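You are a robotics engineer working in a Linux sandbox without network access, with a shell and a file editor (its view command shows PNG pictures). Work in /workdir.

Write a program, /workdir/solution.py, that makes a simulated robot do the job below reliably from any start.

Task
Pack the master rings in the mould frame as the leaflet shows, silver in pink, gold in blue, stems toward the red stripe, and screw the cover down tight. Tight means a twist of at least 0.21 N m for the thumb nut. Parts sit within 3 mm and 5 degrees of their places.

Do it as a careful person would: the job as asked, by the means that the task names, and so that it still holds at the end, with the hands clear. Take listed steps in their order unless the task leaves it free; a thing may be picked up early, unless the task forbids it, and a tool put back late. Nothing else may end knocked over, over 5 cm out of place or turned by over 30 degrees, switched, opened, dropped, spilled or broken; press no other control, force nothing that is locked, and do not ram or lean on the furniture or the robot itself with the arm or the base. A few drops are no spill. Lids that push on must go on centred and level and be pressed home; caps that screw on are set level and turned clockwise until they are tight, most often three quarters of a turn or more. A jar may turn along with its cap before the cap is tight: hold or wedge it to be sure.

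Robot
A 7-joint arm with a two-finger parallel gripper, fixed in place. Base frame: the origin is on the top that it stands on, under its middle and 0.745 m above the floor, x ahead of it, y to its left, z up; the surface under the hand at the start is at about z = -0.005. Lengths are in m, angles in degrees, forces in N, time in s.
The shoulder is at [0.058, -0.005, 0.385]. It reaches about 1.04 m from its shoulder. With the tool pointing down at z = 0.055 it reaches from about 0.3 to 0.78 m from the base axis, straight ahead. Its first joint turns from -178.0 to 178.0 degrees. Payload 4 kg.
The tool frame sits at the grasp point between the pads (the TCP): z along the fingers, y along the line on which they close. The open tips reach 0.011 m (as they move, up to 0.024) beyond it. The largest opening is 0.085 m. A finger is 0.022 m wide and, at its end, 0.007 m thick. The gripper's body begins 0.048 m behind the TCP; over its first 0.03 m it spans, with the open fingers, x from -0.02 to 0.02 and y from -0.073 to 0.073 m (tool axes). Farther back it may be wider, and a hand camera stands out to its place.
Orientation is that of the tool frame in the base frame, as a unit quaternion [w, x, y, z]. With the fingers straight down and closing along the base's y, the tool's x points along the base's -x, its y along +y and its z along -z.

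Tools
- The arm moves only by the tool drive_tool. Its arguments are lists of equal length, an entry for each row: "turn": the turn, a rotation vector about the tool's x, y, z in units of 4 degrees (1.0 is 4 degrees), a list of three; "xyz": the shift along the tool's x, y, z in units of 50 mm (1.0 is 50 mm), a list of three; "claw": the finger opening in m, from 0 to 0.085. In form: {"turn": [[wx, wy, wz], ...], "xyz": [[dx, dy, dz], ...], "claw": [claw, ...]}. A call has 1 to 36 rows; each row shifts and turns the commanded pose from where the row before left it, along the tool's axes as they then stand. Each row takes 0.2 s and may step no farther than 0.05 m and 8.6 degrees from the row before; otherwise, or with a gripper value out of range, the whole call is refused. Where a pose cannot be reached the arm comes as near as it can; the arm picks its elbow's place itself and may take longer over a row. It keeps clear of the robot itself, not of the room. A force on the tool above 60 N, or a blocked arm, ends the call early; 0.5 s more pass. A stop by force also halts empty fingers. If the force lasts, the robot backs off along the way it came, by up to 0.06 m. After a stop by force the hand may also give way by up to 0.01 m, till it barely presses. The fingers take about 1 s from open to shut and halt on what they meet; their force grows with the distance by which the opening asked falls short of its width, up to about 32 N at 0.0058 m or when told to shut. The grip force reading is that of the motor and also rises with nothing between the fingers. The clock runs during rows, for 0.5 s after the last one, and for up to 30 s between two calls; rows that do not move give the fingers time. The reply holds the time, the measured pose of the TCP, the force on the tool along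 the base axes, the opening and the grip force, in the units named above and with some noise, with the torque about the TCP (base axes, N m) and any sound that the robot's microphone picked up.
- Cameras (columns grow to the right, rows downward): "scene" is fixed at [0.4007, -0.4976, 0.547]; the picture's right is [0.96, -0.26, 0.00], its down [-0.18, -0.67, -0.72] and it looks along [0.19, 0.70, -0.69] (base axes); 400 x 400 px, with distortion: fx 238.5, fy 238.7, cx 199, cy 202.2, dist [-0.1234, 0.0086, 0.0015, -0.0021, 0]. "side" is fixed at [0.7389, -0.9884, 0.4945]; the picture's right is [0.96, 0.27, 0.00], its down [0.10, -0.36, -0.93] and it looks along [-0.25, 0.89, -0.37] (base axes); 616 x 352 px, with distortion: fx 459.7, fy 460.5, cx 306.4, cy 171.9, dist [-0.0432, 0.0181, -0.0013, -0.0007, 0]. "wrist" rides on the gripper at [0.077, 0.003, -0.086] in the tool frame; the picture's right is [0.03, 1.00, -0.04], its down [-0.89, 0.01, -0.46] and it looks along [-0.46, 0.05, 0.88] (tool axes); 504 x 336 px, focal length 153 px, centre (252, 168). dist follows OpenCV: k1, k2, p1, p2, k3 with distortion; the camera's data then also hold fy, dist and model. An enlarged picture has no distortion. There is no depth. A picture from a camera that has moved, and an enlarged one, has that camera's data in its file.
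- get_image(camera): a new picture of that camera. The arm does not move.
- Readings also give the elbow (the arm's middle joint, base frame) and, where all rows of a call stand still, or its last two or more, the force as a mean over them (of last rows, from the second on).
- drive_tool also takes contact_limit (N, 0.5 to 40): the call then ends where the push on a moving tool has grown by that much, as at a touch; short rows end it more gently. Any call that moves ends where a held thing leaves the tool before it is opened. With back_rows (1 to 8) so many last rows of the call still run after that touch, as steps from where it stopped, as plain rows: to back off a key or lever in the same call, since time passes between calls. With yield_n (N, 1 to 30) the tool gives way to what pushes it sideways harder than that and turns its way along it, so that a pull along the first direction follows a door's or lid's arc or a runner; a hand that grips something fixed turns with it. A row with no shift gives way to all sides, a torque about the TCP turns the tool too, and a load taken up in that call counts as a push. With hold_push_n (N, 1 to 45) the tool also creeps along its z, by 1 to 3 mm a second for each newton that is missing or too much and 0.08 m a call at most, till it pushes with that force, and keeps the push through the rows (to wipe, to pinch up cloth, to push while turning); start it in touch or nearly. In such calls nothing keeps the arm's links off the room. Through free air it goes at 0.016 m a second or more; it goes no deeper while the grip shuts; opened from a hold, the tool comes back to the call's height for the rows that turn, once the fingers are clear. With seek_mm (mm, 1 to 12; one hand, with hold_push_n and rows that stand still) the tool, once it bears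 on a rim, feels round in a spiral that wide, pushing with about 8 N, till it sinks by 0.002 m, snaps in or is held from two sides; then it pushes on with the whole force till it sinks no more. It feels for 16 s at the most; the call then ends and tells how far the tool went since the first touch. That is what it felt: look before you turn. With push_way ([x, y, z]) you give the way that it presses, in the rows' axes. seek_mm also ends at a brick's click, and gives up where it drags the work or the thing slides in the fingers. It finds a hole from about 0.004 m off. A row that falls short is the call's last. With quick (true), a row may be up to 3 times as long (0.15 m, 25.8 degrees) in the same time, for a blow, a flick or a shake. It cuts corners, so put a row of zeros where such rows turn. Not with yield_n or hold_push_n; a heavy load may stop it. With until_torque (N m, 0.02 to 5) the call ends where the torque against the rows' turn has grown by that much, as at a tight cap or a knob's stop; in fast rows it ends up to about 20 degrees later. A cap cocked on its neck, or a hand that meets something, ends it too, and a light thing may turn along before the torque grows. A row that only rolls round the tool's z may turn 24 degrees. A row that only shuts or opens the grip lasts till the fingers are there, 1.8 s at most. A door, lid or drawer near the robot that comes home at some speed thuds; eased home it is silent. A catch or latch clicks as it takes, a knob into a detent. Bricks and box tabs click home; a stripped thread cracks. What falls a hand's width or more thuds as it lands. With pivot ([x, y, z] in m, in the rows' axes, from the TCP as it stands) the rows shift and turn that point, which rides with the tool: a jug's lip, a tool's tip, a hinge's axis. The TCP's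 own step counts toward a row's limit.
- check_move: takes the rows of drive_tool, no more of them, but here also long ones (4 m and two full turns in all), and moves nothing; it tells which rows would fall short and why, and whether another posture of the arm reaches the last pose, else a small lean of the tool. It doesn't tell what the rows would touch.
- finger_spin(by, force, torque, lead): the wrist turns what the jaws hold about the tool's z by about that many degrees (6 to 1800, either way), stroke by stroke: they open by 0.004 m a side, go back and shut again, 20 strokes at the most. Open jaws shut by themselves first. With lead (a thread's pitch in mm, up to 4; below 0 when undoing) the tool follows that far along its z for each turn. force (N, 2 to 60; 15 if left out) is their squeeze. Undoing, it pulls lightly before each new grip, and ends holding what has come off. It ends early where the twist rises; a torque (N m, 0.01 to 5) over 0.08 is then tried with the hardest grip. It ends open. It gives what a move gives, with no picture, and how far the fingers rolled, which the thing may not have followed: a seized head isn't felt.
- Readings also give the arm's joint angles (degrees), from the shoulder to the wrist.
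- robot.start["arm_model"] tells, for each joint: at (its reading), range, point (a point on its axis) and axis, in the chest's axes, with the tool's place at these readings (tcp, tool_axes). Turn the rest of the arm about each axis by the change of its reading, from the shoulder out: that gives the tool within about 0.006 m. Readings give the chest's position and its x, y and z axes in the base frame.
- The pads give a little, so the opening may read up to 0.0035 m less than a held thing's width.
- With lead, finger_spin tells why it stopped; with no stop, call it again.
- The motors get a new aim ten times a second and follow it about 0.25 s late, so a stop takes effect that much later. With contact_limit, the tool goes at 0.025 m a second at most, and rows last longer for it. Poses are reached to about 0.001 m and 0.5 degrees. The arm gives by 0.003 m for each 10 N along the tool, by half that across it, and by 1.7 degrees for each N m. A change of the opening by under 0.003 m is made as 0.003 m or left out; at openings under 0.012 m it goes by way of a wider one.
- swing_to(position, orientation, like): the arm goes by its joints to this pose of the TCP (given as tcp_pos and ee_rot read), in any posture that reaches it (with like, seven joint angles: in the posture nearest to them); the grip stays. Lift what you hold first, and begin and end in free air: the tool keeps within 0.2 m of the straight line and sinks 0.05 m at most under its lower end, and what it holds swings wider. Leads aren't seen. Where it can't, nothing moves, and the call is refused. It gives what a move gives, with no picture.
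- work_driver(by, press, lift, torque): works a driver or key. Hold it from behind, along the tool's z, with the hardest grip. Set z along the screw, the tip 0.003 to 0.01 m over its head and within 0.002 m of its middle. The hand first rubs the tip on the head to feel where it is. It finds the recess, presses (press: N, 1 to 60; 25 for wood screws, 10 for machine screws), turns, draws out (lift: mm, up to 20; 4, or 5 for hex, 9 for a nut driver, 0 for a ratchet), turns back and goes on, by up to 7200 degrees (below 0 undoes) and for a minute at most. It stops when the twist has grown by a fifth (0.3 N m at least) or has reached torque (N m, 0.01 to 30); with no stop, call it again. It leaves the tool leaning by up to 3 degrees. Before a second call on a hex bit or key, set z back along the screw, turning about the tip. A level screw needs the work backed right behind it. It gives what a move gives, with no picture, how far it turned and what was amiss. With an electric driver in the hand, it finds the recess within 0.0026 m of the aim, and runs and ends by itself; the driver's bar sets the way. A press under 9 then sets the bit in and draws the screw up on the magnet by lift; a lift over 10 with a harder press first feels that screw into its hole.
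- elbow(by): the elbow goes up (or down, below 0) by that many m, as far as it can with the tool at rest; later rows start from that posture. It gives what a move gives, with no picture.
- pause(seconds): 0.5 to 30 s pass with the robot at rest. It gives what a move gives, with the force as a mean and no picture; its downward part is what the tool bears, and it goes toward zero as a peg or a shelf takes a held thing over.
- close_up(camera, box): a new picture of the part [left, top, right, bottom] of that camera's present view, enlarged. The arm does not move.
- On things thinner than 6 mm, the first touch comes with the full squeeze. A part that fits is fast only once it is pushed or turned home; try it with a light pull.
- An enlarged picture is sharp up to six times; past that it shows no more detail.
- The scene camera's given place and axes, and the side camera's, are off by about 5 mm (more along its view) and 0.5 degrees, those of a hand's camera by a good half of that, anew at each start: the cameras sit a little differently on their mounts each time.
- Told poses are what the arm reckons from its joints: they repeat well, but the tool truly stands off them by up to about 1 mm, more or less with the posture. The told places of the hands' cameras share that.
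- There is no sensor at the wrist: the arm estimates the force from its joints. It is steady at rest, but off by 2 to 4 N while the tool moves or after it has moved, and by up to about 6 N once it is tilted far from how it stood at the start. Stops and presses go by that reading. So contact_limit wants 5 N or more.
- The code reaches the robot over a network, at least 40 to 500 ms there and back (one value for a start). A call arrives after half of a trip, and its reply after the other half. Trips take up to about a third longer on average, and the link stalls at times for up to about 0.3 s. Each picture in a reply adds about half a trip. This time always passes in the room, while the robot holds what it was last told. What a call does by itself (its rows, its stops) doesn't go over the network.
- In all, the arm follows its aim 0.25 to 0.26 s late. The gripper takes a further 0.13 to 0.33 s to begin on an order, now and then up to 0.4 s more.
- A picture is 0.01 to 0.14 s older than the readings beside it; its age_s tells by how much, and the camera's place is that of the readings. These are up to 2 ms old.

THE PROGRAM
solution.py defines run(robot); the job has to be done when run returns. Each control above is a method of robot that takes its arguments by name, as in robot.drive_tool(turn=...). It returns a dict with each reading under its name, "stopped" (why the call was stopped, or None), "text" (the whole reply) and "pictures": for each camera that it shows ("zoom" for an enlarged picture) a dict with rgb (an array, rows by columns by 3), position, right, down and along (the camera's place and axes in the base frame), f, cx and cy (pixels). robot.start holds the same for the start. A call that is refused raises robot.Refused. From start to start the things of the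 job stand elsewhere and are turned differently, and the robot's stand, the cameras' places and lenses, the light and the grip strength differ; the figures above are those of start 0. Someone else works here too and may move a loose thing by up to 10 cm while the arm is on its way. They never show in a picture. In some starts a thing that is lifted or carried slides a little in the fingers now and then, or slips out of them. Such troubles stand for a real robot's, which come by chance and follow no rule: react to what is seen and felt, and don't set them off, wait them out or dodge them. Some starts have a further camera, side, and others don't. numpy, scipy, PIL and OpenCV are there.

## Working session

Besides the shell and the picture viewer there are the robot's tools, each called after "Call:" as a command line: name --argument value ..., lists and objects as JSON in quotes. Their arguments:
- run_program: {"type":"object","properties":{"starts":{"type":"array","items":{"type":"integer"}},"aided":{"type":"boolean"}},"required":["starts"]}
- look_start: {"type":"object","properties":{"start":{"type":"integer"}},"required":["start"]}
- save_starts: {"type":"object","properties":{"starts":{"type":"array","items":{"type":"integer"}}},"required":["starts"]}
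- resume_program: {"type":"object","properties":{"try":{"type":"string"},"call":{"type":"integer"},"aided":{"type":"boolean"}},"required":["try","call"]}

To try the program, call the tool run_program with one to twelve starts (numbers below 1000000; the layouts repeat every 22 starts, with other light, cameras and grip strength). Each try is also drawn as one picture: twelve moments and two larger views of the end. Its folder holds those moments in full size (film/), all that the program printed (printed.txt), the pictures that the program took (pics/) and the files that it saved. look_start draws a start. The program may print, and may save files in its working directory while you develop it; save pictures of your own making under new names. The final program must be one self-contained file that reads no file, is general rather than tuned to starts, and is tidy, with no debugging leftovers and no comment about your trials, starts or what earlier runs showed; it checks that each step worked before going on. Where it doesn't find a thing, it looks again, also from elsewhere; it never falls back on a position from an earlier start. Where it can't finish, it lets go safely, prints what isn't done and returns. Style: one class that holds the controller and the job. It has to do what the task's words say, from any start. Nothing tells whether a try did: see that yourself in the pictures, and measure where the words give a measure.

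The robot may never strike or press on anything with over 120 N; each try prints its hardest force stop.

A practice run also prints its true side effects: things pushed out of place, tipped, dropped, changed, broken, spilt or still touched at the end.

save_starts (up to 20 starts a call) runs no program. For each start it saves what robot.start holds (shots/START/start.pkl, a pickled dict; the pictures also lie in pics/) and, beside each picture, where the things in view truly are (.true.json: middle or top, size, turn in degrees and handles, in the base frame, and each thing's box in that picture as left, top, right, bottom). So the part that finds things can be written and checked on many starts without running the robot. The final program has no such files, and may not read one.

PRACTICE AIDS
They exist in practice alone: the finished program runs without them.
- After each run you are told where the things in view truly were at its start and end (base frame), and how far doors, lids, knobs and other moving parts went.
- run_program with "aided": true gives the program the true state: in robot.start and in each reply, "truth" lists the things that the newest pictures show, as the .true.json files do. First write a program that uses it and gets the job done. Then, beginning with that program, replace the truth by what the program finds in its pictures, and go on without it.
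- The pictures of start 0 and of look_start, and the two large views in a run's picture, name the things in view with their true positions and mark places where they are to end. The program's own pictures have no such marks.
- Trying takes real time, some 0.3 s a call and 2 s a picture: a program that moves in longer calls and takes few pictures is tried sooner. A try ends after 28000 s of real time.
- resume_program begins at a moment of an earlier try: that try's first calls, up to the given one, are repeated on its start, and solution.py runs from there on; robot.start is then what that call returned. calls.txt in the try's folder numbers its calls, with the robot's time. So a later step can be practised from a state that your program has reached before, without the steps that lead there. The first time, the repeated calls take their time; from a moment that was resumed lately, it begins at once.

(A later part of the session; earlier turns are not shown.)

View /workdir/tmp/sheet_21.png

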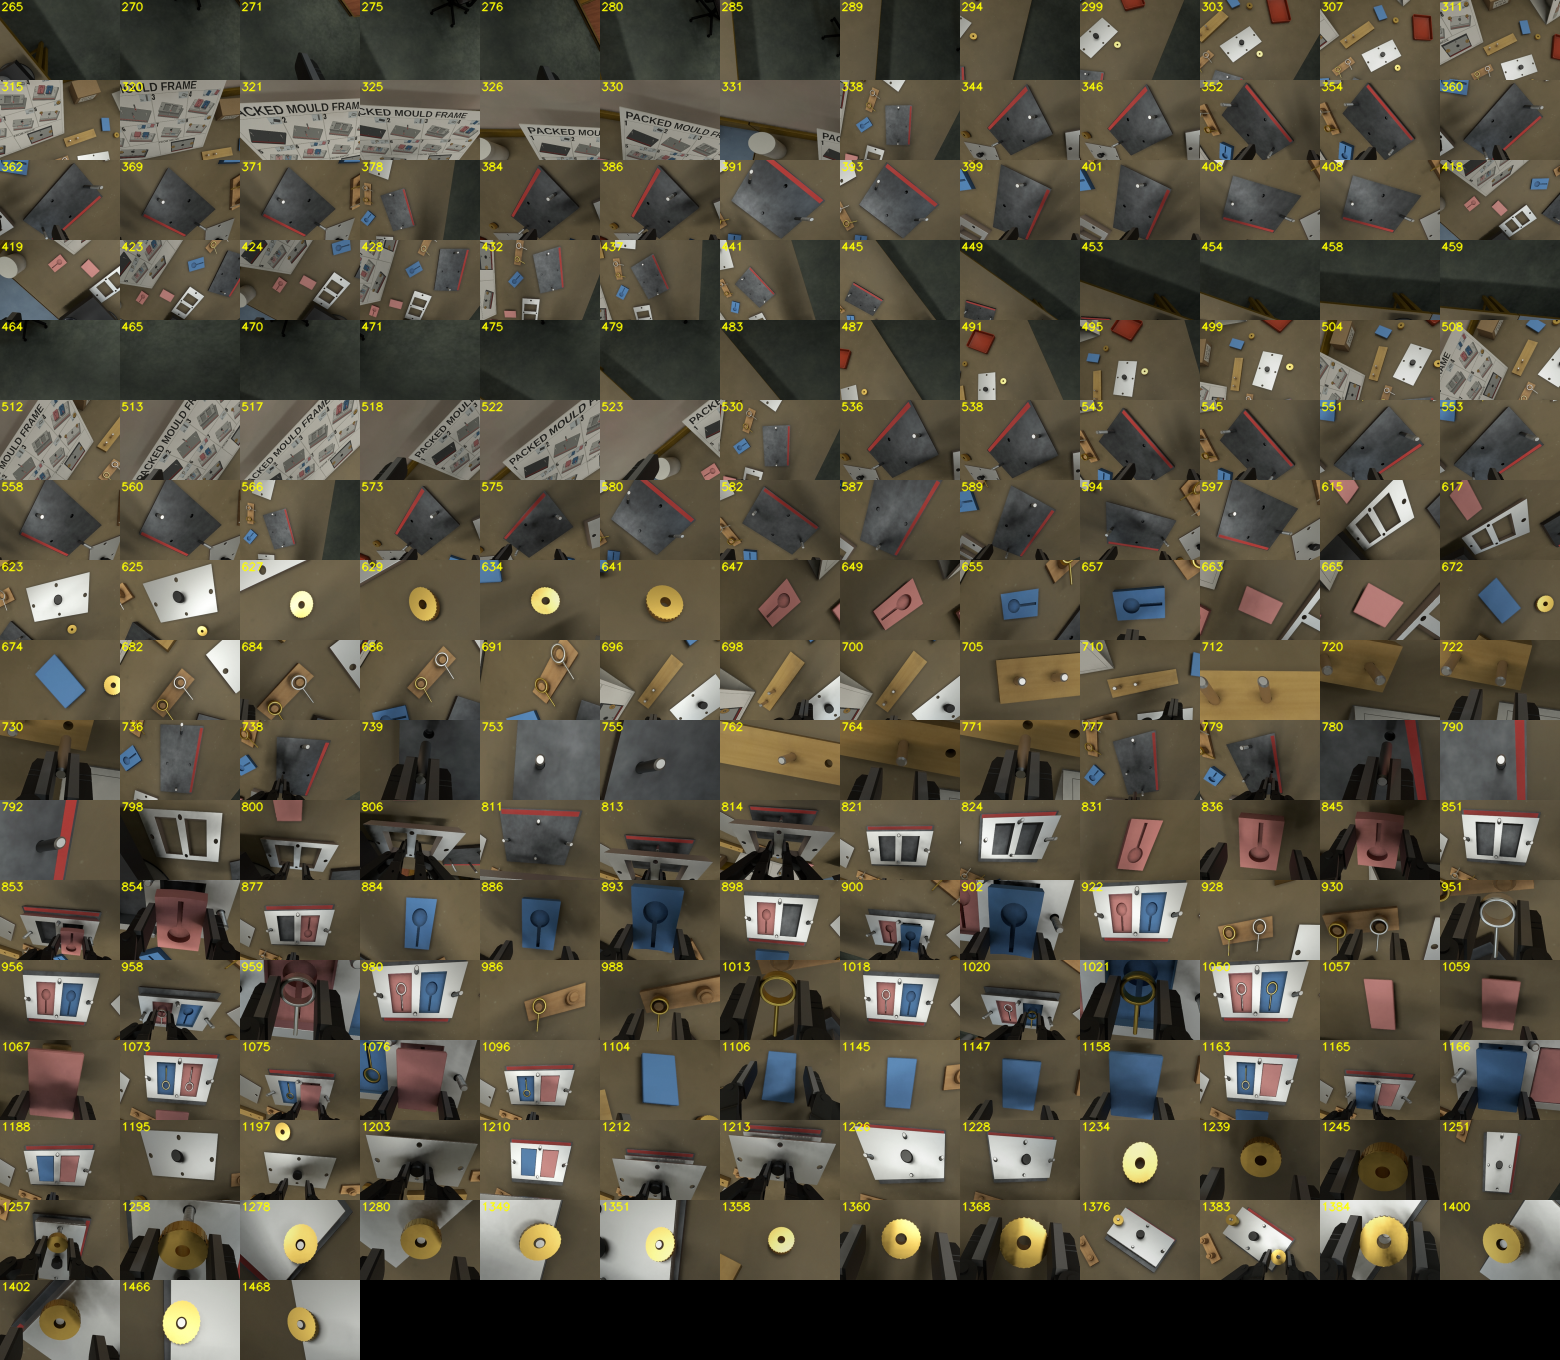

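View /workdir/tmp/sheet_2219.png

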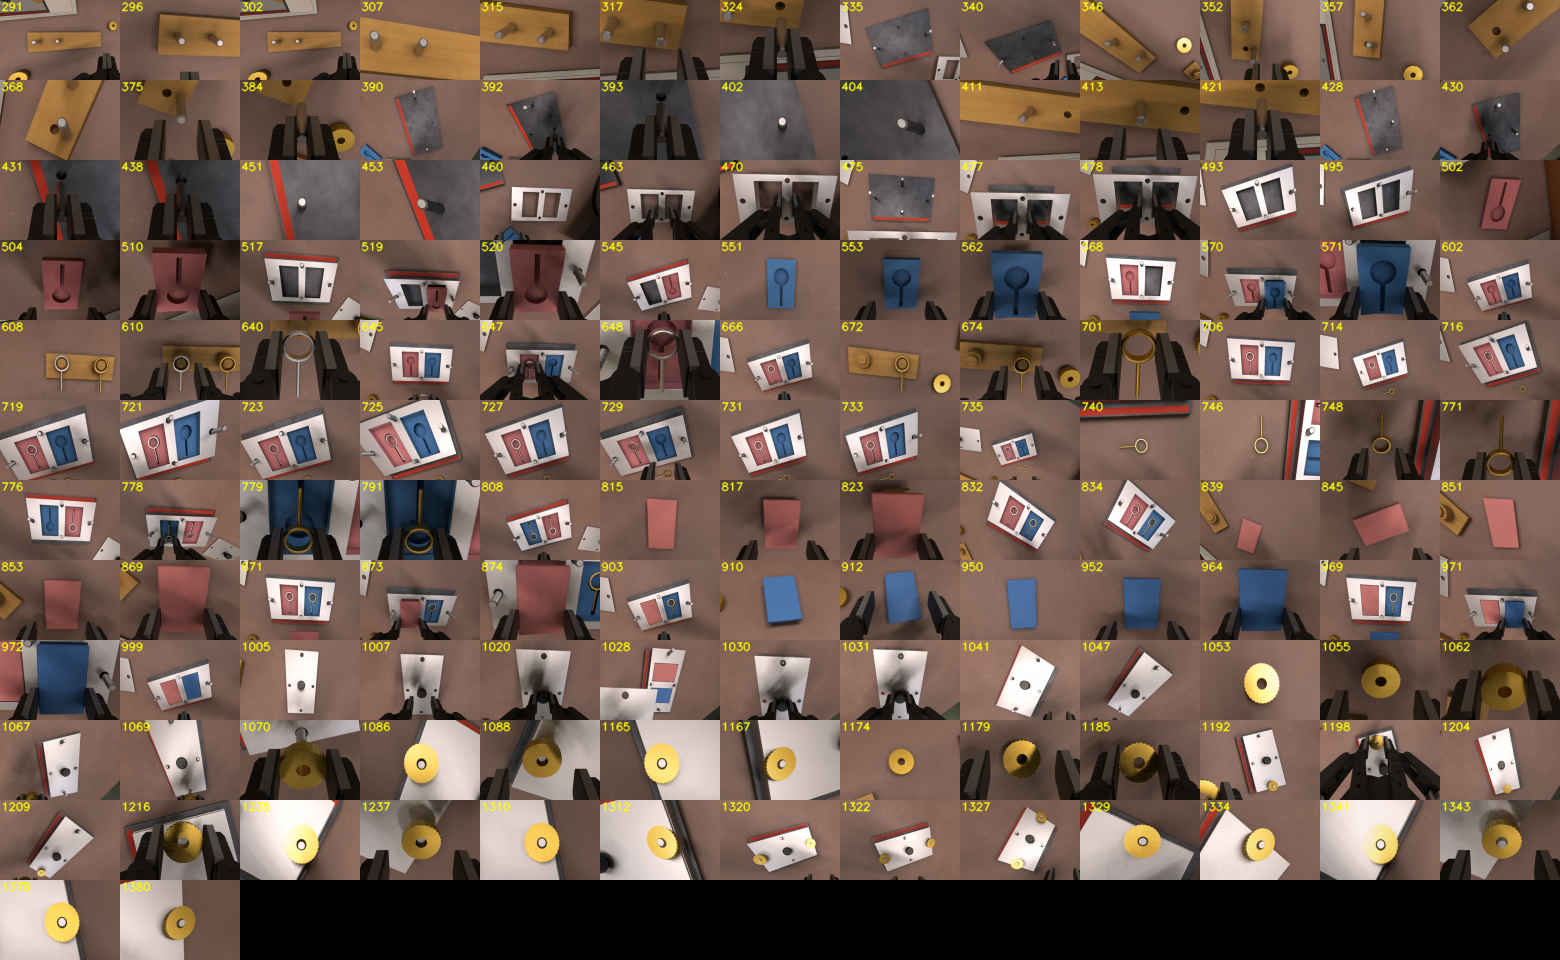

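View /workdir/tmp/sheet_20.png

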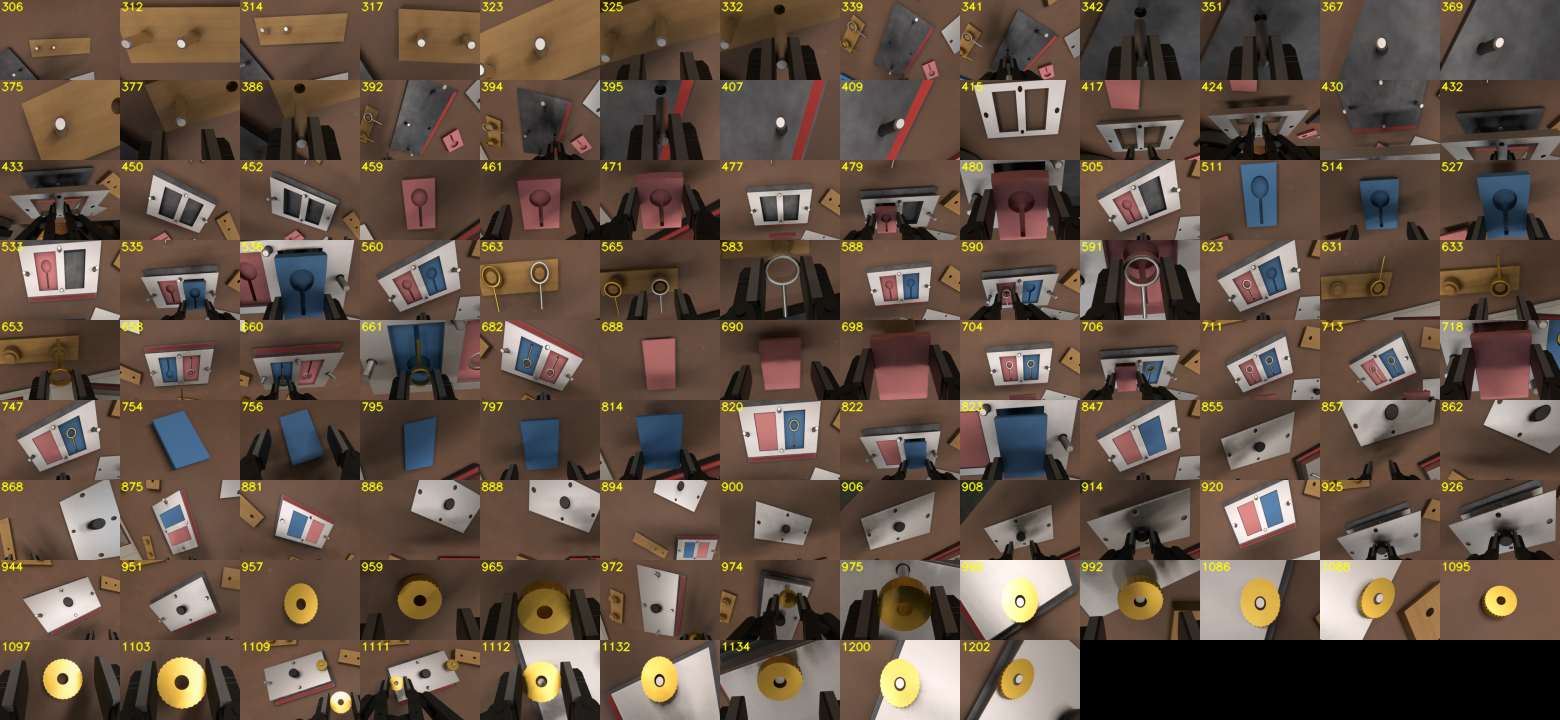

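View /workdir/tmp/sheet_2200.png

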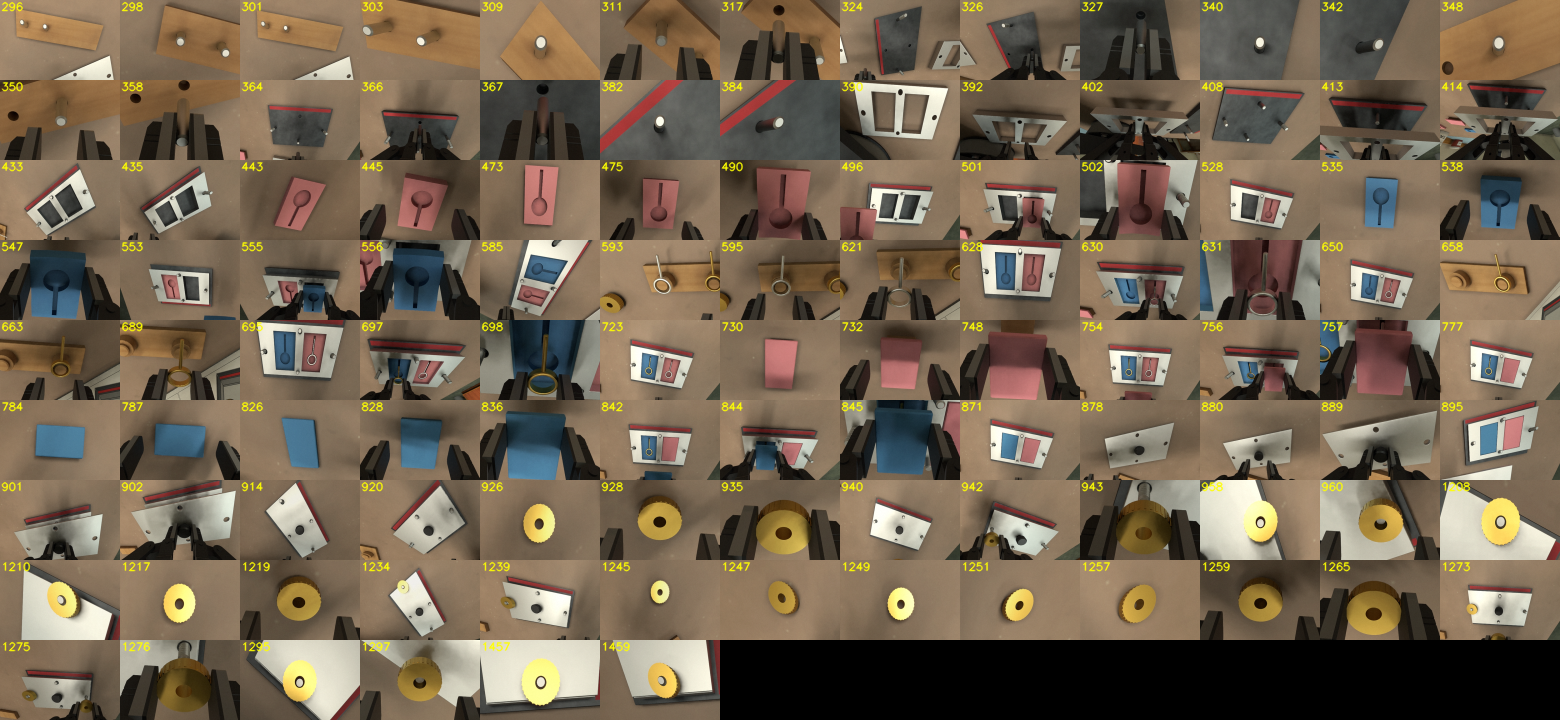

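View /workdir/tmp/sheet_2209.png

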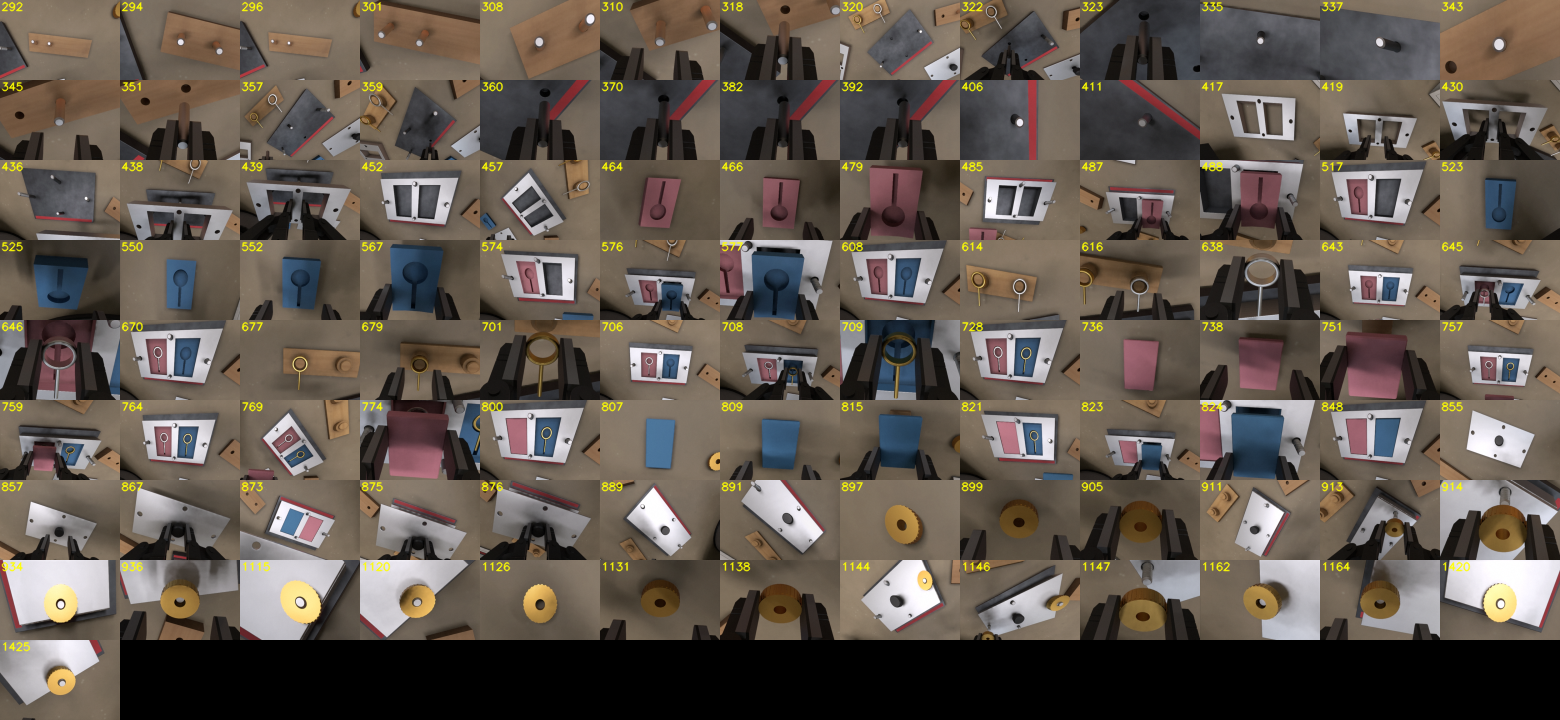

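View /workdir/tmp/sheet_2215.png

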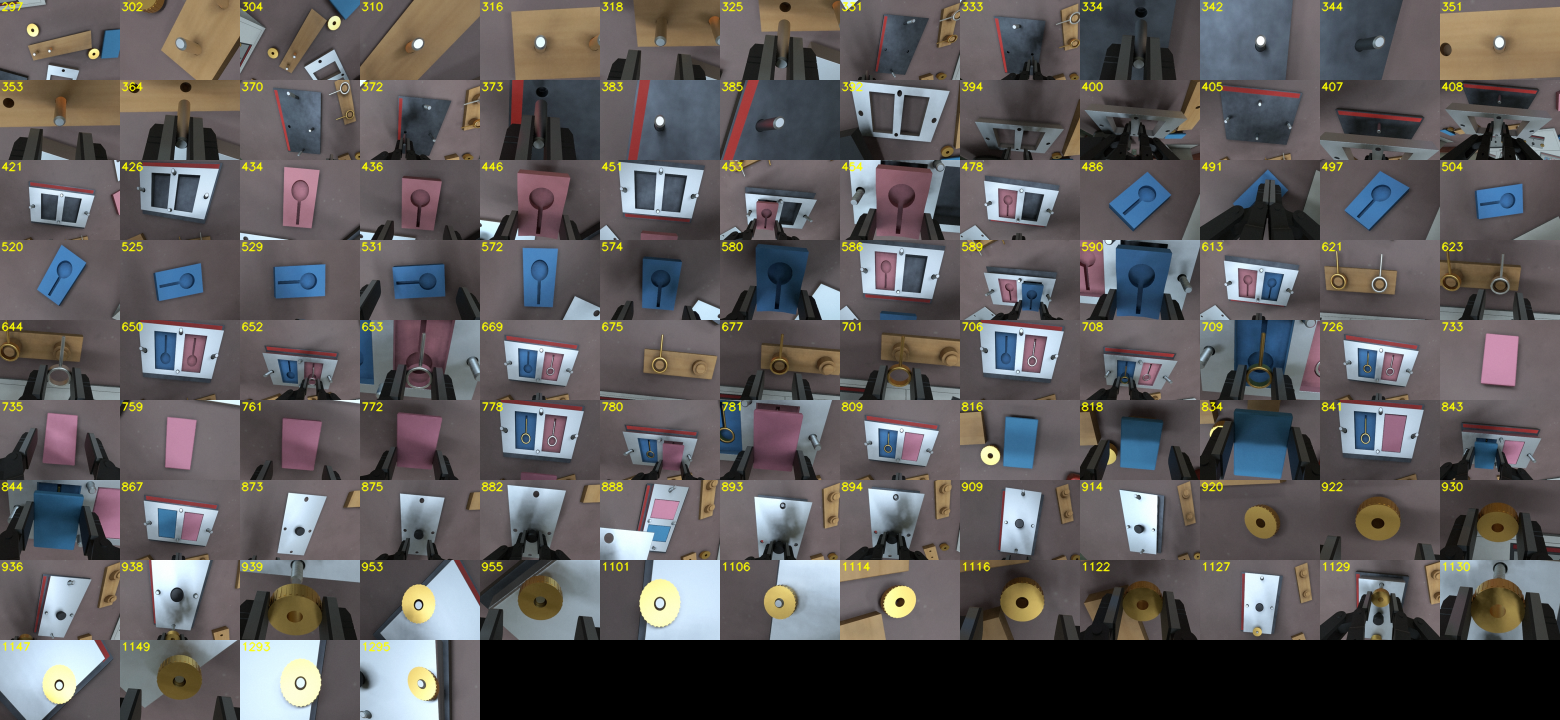

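View /workdir/tmp/sheet_2217.png

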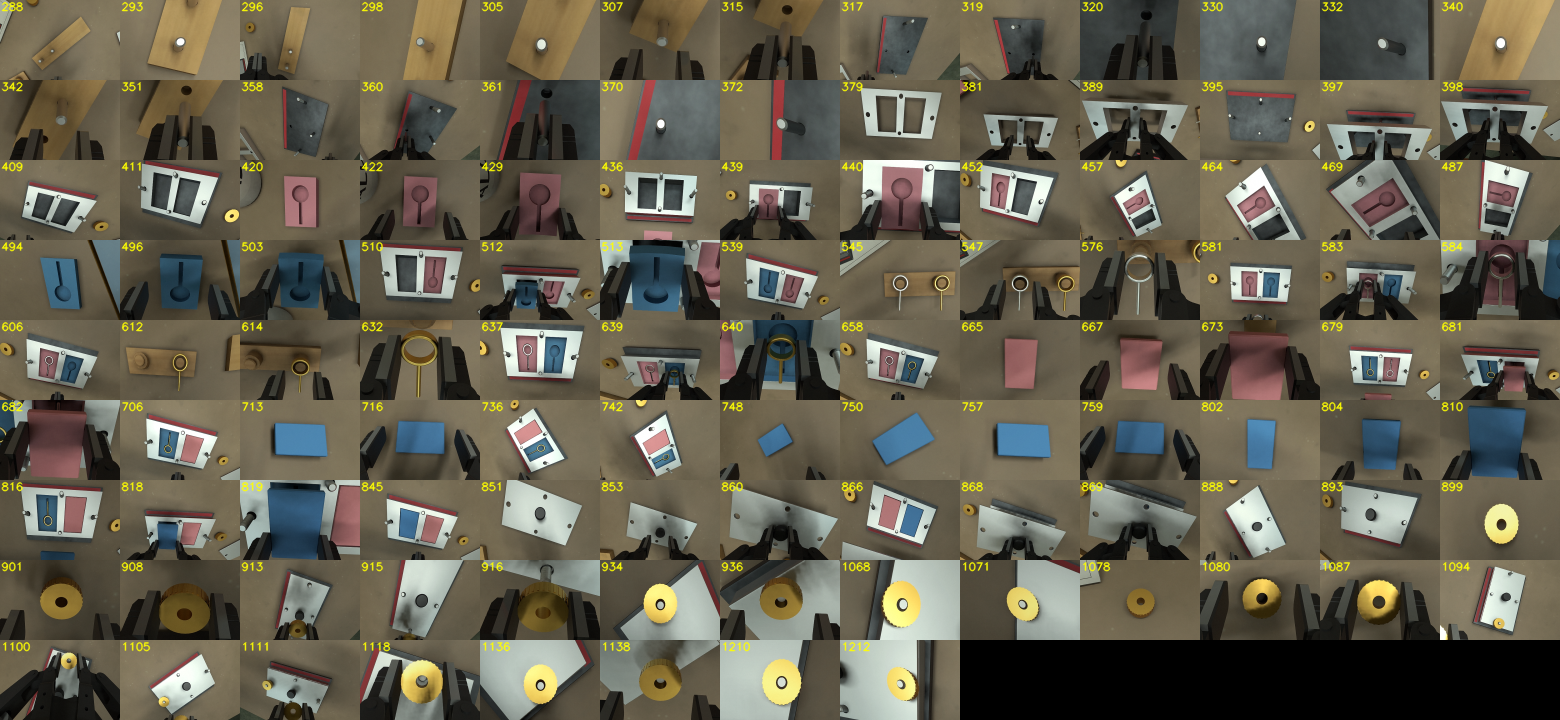

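```bash
cd /workdir && for d in runs/08[34]_*; do echo "== $d: $(ls $d | tr '\n' ' ')"; cat $d/printed.txt | tail -3; done; head -c 1200 runs/084_start2219/calls.txt; echo; grep -nE "open\(|pickle|truth|imwrite|np\.save|np\.load|^class |^def |^import|^from" solution.py
```

```text
== runs/083_start20: calls.txt film film.png pics printed.txt solution.py 
The mould is packed, and both nuts are tight.
== runs/083_start21: calls.txt film film.png pics printed.txt solution.py 
The mould is packed, and both nuts are tight.
== runs/083_start2200: calls.txt film film.png pics printed.txt solution.py 
The mould is packed, and both nuts are tight.
== runs/083_start2203: calls.txt film film.png pics printed.txt solution.py 
The mould is packed, and both nuts are tight.
== runs/083_start2206: calls.txt film film.png pics printed.txt solution.py 
The mould is packed, and both nuts are tight.
== runs/083_start2209: calls.txt film film.png pics printed.txt solution.py 
The mould is packed, and both nuts are tight.
== runs/084_start2202: calls.txt film film.png pics printed.txt solution.py 
The mould is packed, and both nuts are tight.
== runs/084_start2211: calls.txt film film.png pics printed.txt solution.py 
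The mould is packed, and both nuts are tight.
== runs/084_start2213: calls.txt film film.png pics printed.txt solution.py 
The mould is packed, and both nuts are tight.
== runs/084_start2215: calls.txt film film.png pics printed.txt solution.py 
The mould is packed, and both nuts are tight.
== runs/084_start2217: calls.txt film film.png pics printed.txt solution.py 
The mould is packed, and both nuts are tight.
== runs/084_start2219: calls.txt film film.png pics printed.txt solution.py 
The mould is packed, and both nuts are tight.
1 3.5 s drive_tool
2 5.9 s drive_tool
3 8.2 s drive_tool
4 9.3 s pause
5 11.6 s swing_to
6 13.8 s swing_to
7 14.9 s pause
8 15.1 s get_image
9 15.3 s close_up
10 15.4 s close_up
11 17.1 s swing_to
12 18.2 s pause
13 18.3 s get_image
14 18.5 s close_up
15 18.7 s close_up
16 20.3 s swing_to
17 21.4 s pause
18 21.5 s get_image
19 21.7 s close_up
20 23.2 s swing_to
21 24.3 s pause
22 24.4 s get_image
23 24.6 s close_up
24 26.2 s swing_to
25 27.4 s pause
26 27.4 s get_image
27 27.6 s close_up
28 29.3 s swing_to
29 30.4 s pause
30 30.5 s get_image
31 30.7 s close_up
32 32.3 s swing_to
33 33.4 s pause
34 33.7 s get_image
35 33.9 s close_up
36 35.4 s swing_to
37 36.6 s pause
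38 36.7 s get_image
39 36.9 s close_up
40 38.4 s swing_to
41 39.5 s pause
42 39.6 s get_image
43 39.7 s close_up
44 39.9 s close_up
45 41.3 s swing_to
46 42.5 s pause
47 42.6 s get_image
48 42.7 s close_up
49 42.9 s close_up
50 45.0 s swing_to
51 47.0 s swing_to
52 48.1 s pause
53 48.2 s get_image
54 48.4 s close_up
55 48.6 s close_up
56 50.9 s swing_to
57 52.0 s pause
58 52.1 s get_image
59 52.3 s close_up
60 52.4 s close_up
61 55.0 s swing_to
62 56.1 s pause
63 56.2 s get_image
64 56.4 s close_up
65 57.8 s swing_to
6
2:import itertools
3:from collections import namedtuple
4:from types import SimpleNamespace
6:import cv2
7:import numpy as np
8:from numpy.linalg import inv, norm
9:from scipy import fft, ndimage
10:from scipy.spatial.transform import Rotation
122:class Job:
2070:def run(robot):
```

View /workdir/tmp/sheet_2202.png

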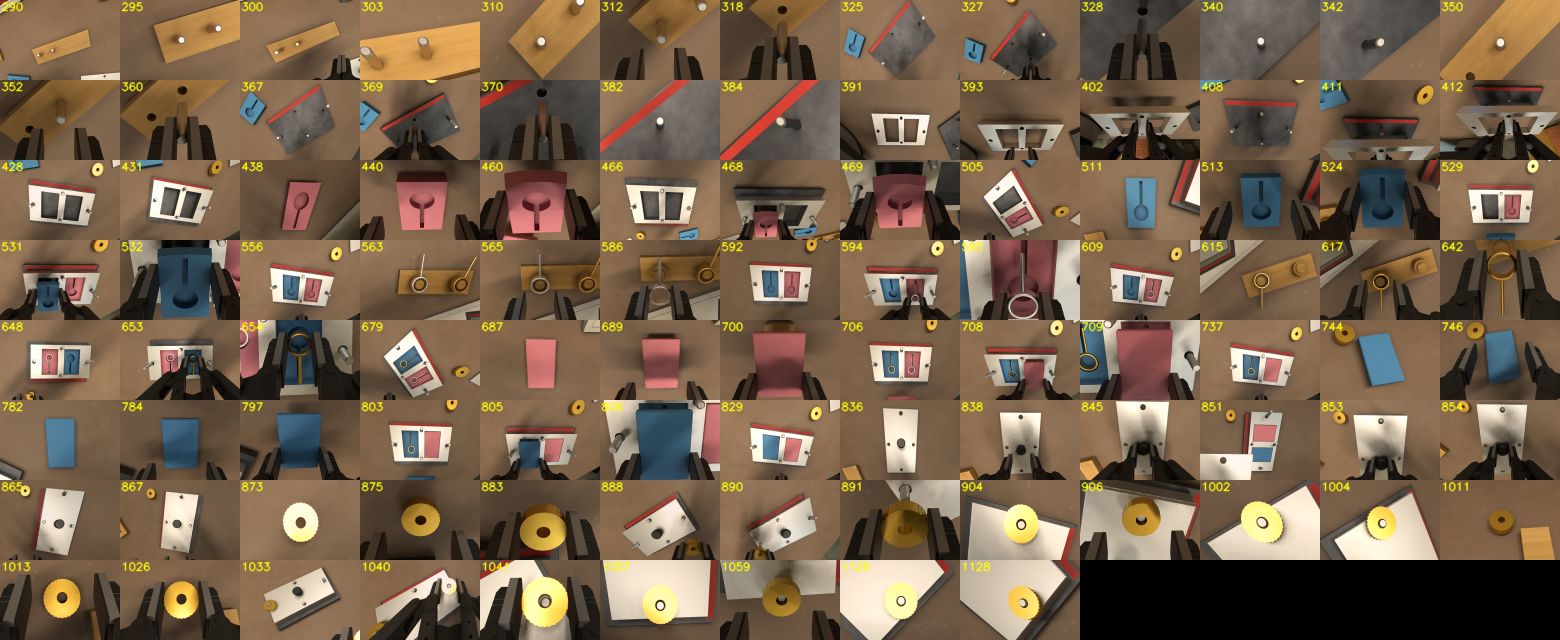

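View /workdir/tmp/sheet_2203.png

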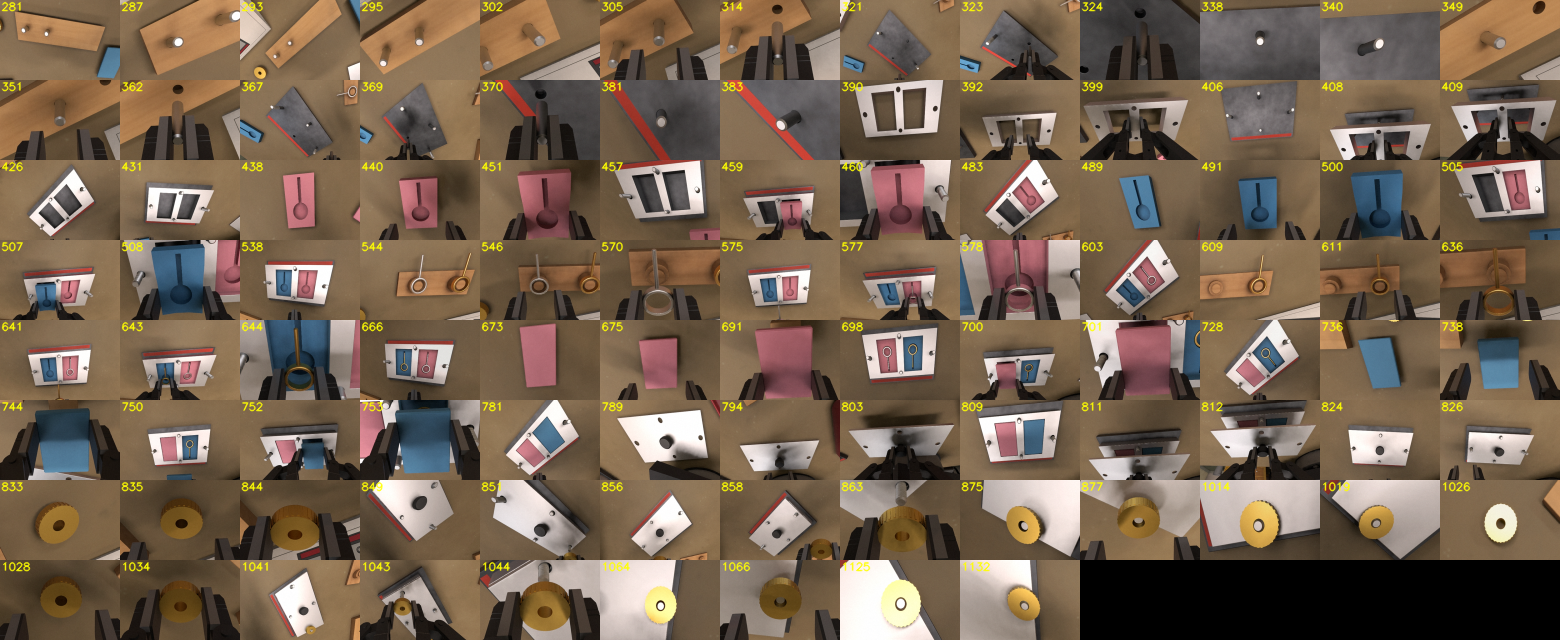

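View /workdir/tmp/sheet_2213.png

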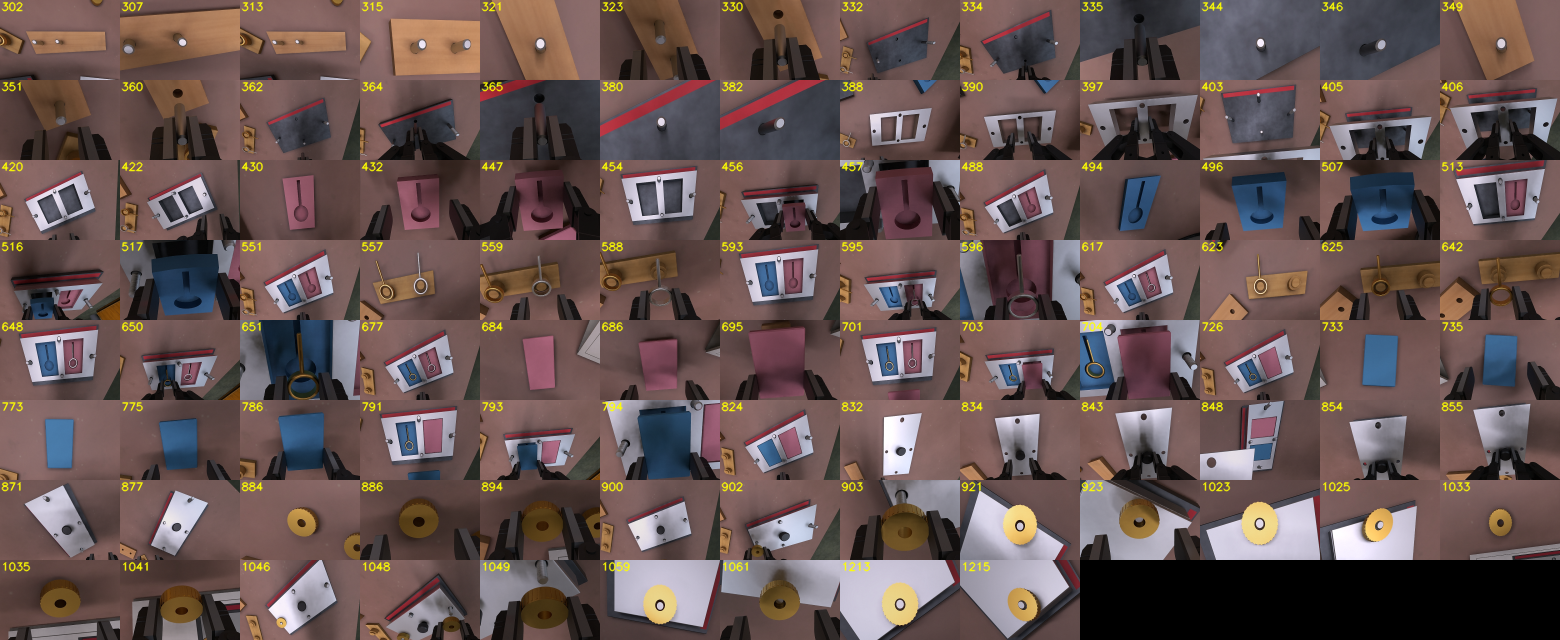

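```bash
cd /workdir && md5sum solution.py runs/08[34]_*/solution.py | awk '{print $1}' | sort | uniq -c; for d in runs/08[34]_*; do echo "== $d"; awk 'NF>4' $d/calls.txt | sed -E 's/^[0-9]+ [0-9.]+ s //' | sed -E 's/[0-9]+(\.[0-9]+)?/N/g' | sort | uniq -c | sort -rn | head -6; done
```

```text
     13 eb01c23587f9678f15b5824336fb72f3
== runs/083_start20
== runs/083_start21
== runs/083_start2200
== runs/083_start2203
== runs/083_start2206
== runs/083_start2209
== runs/084_start2202
== runs/084_start2211
== runs/084_start2213
== runs/084_start2215
== runs/084_start2217
== runs/084_start2219
```

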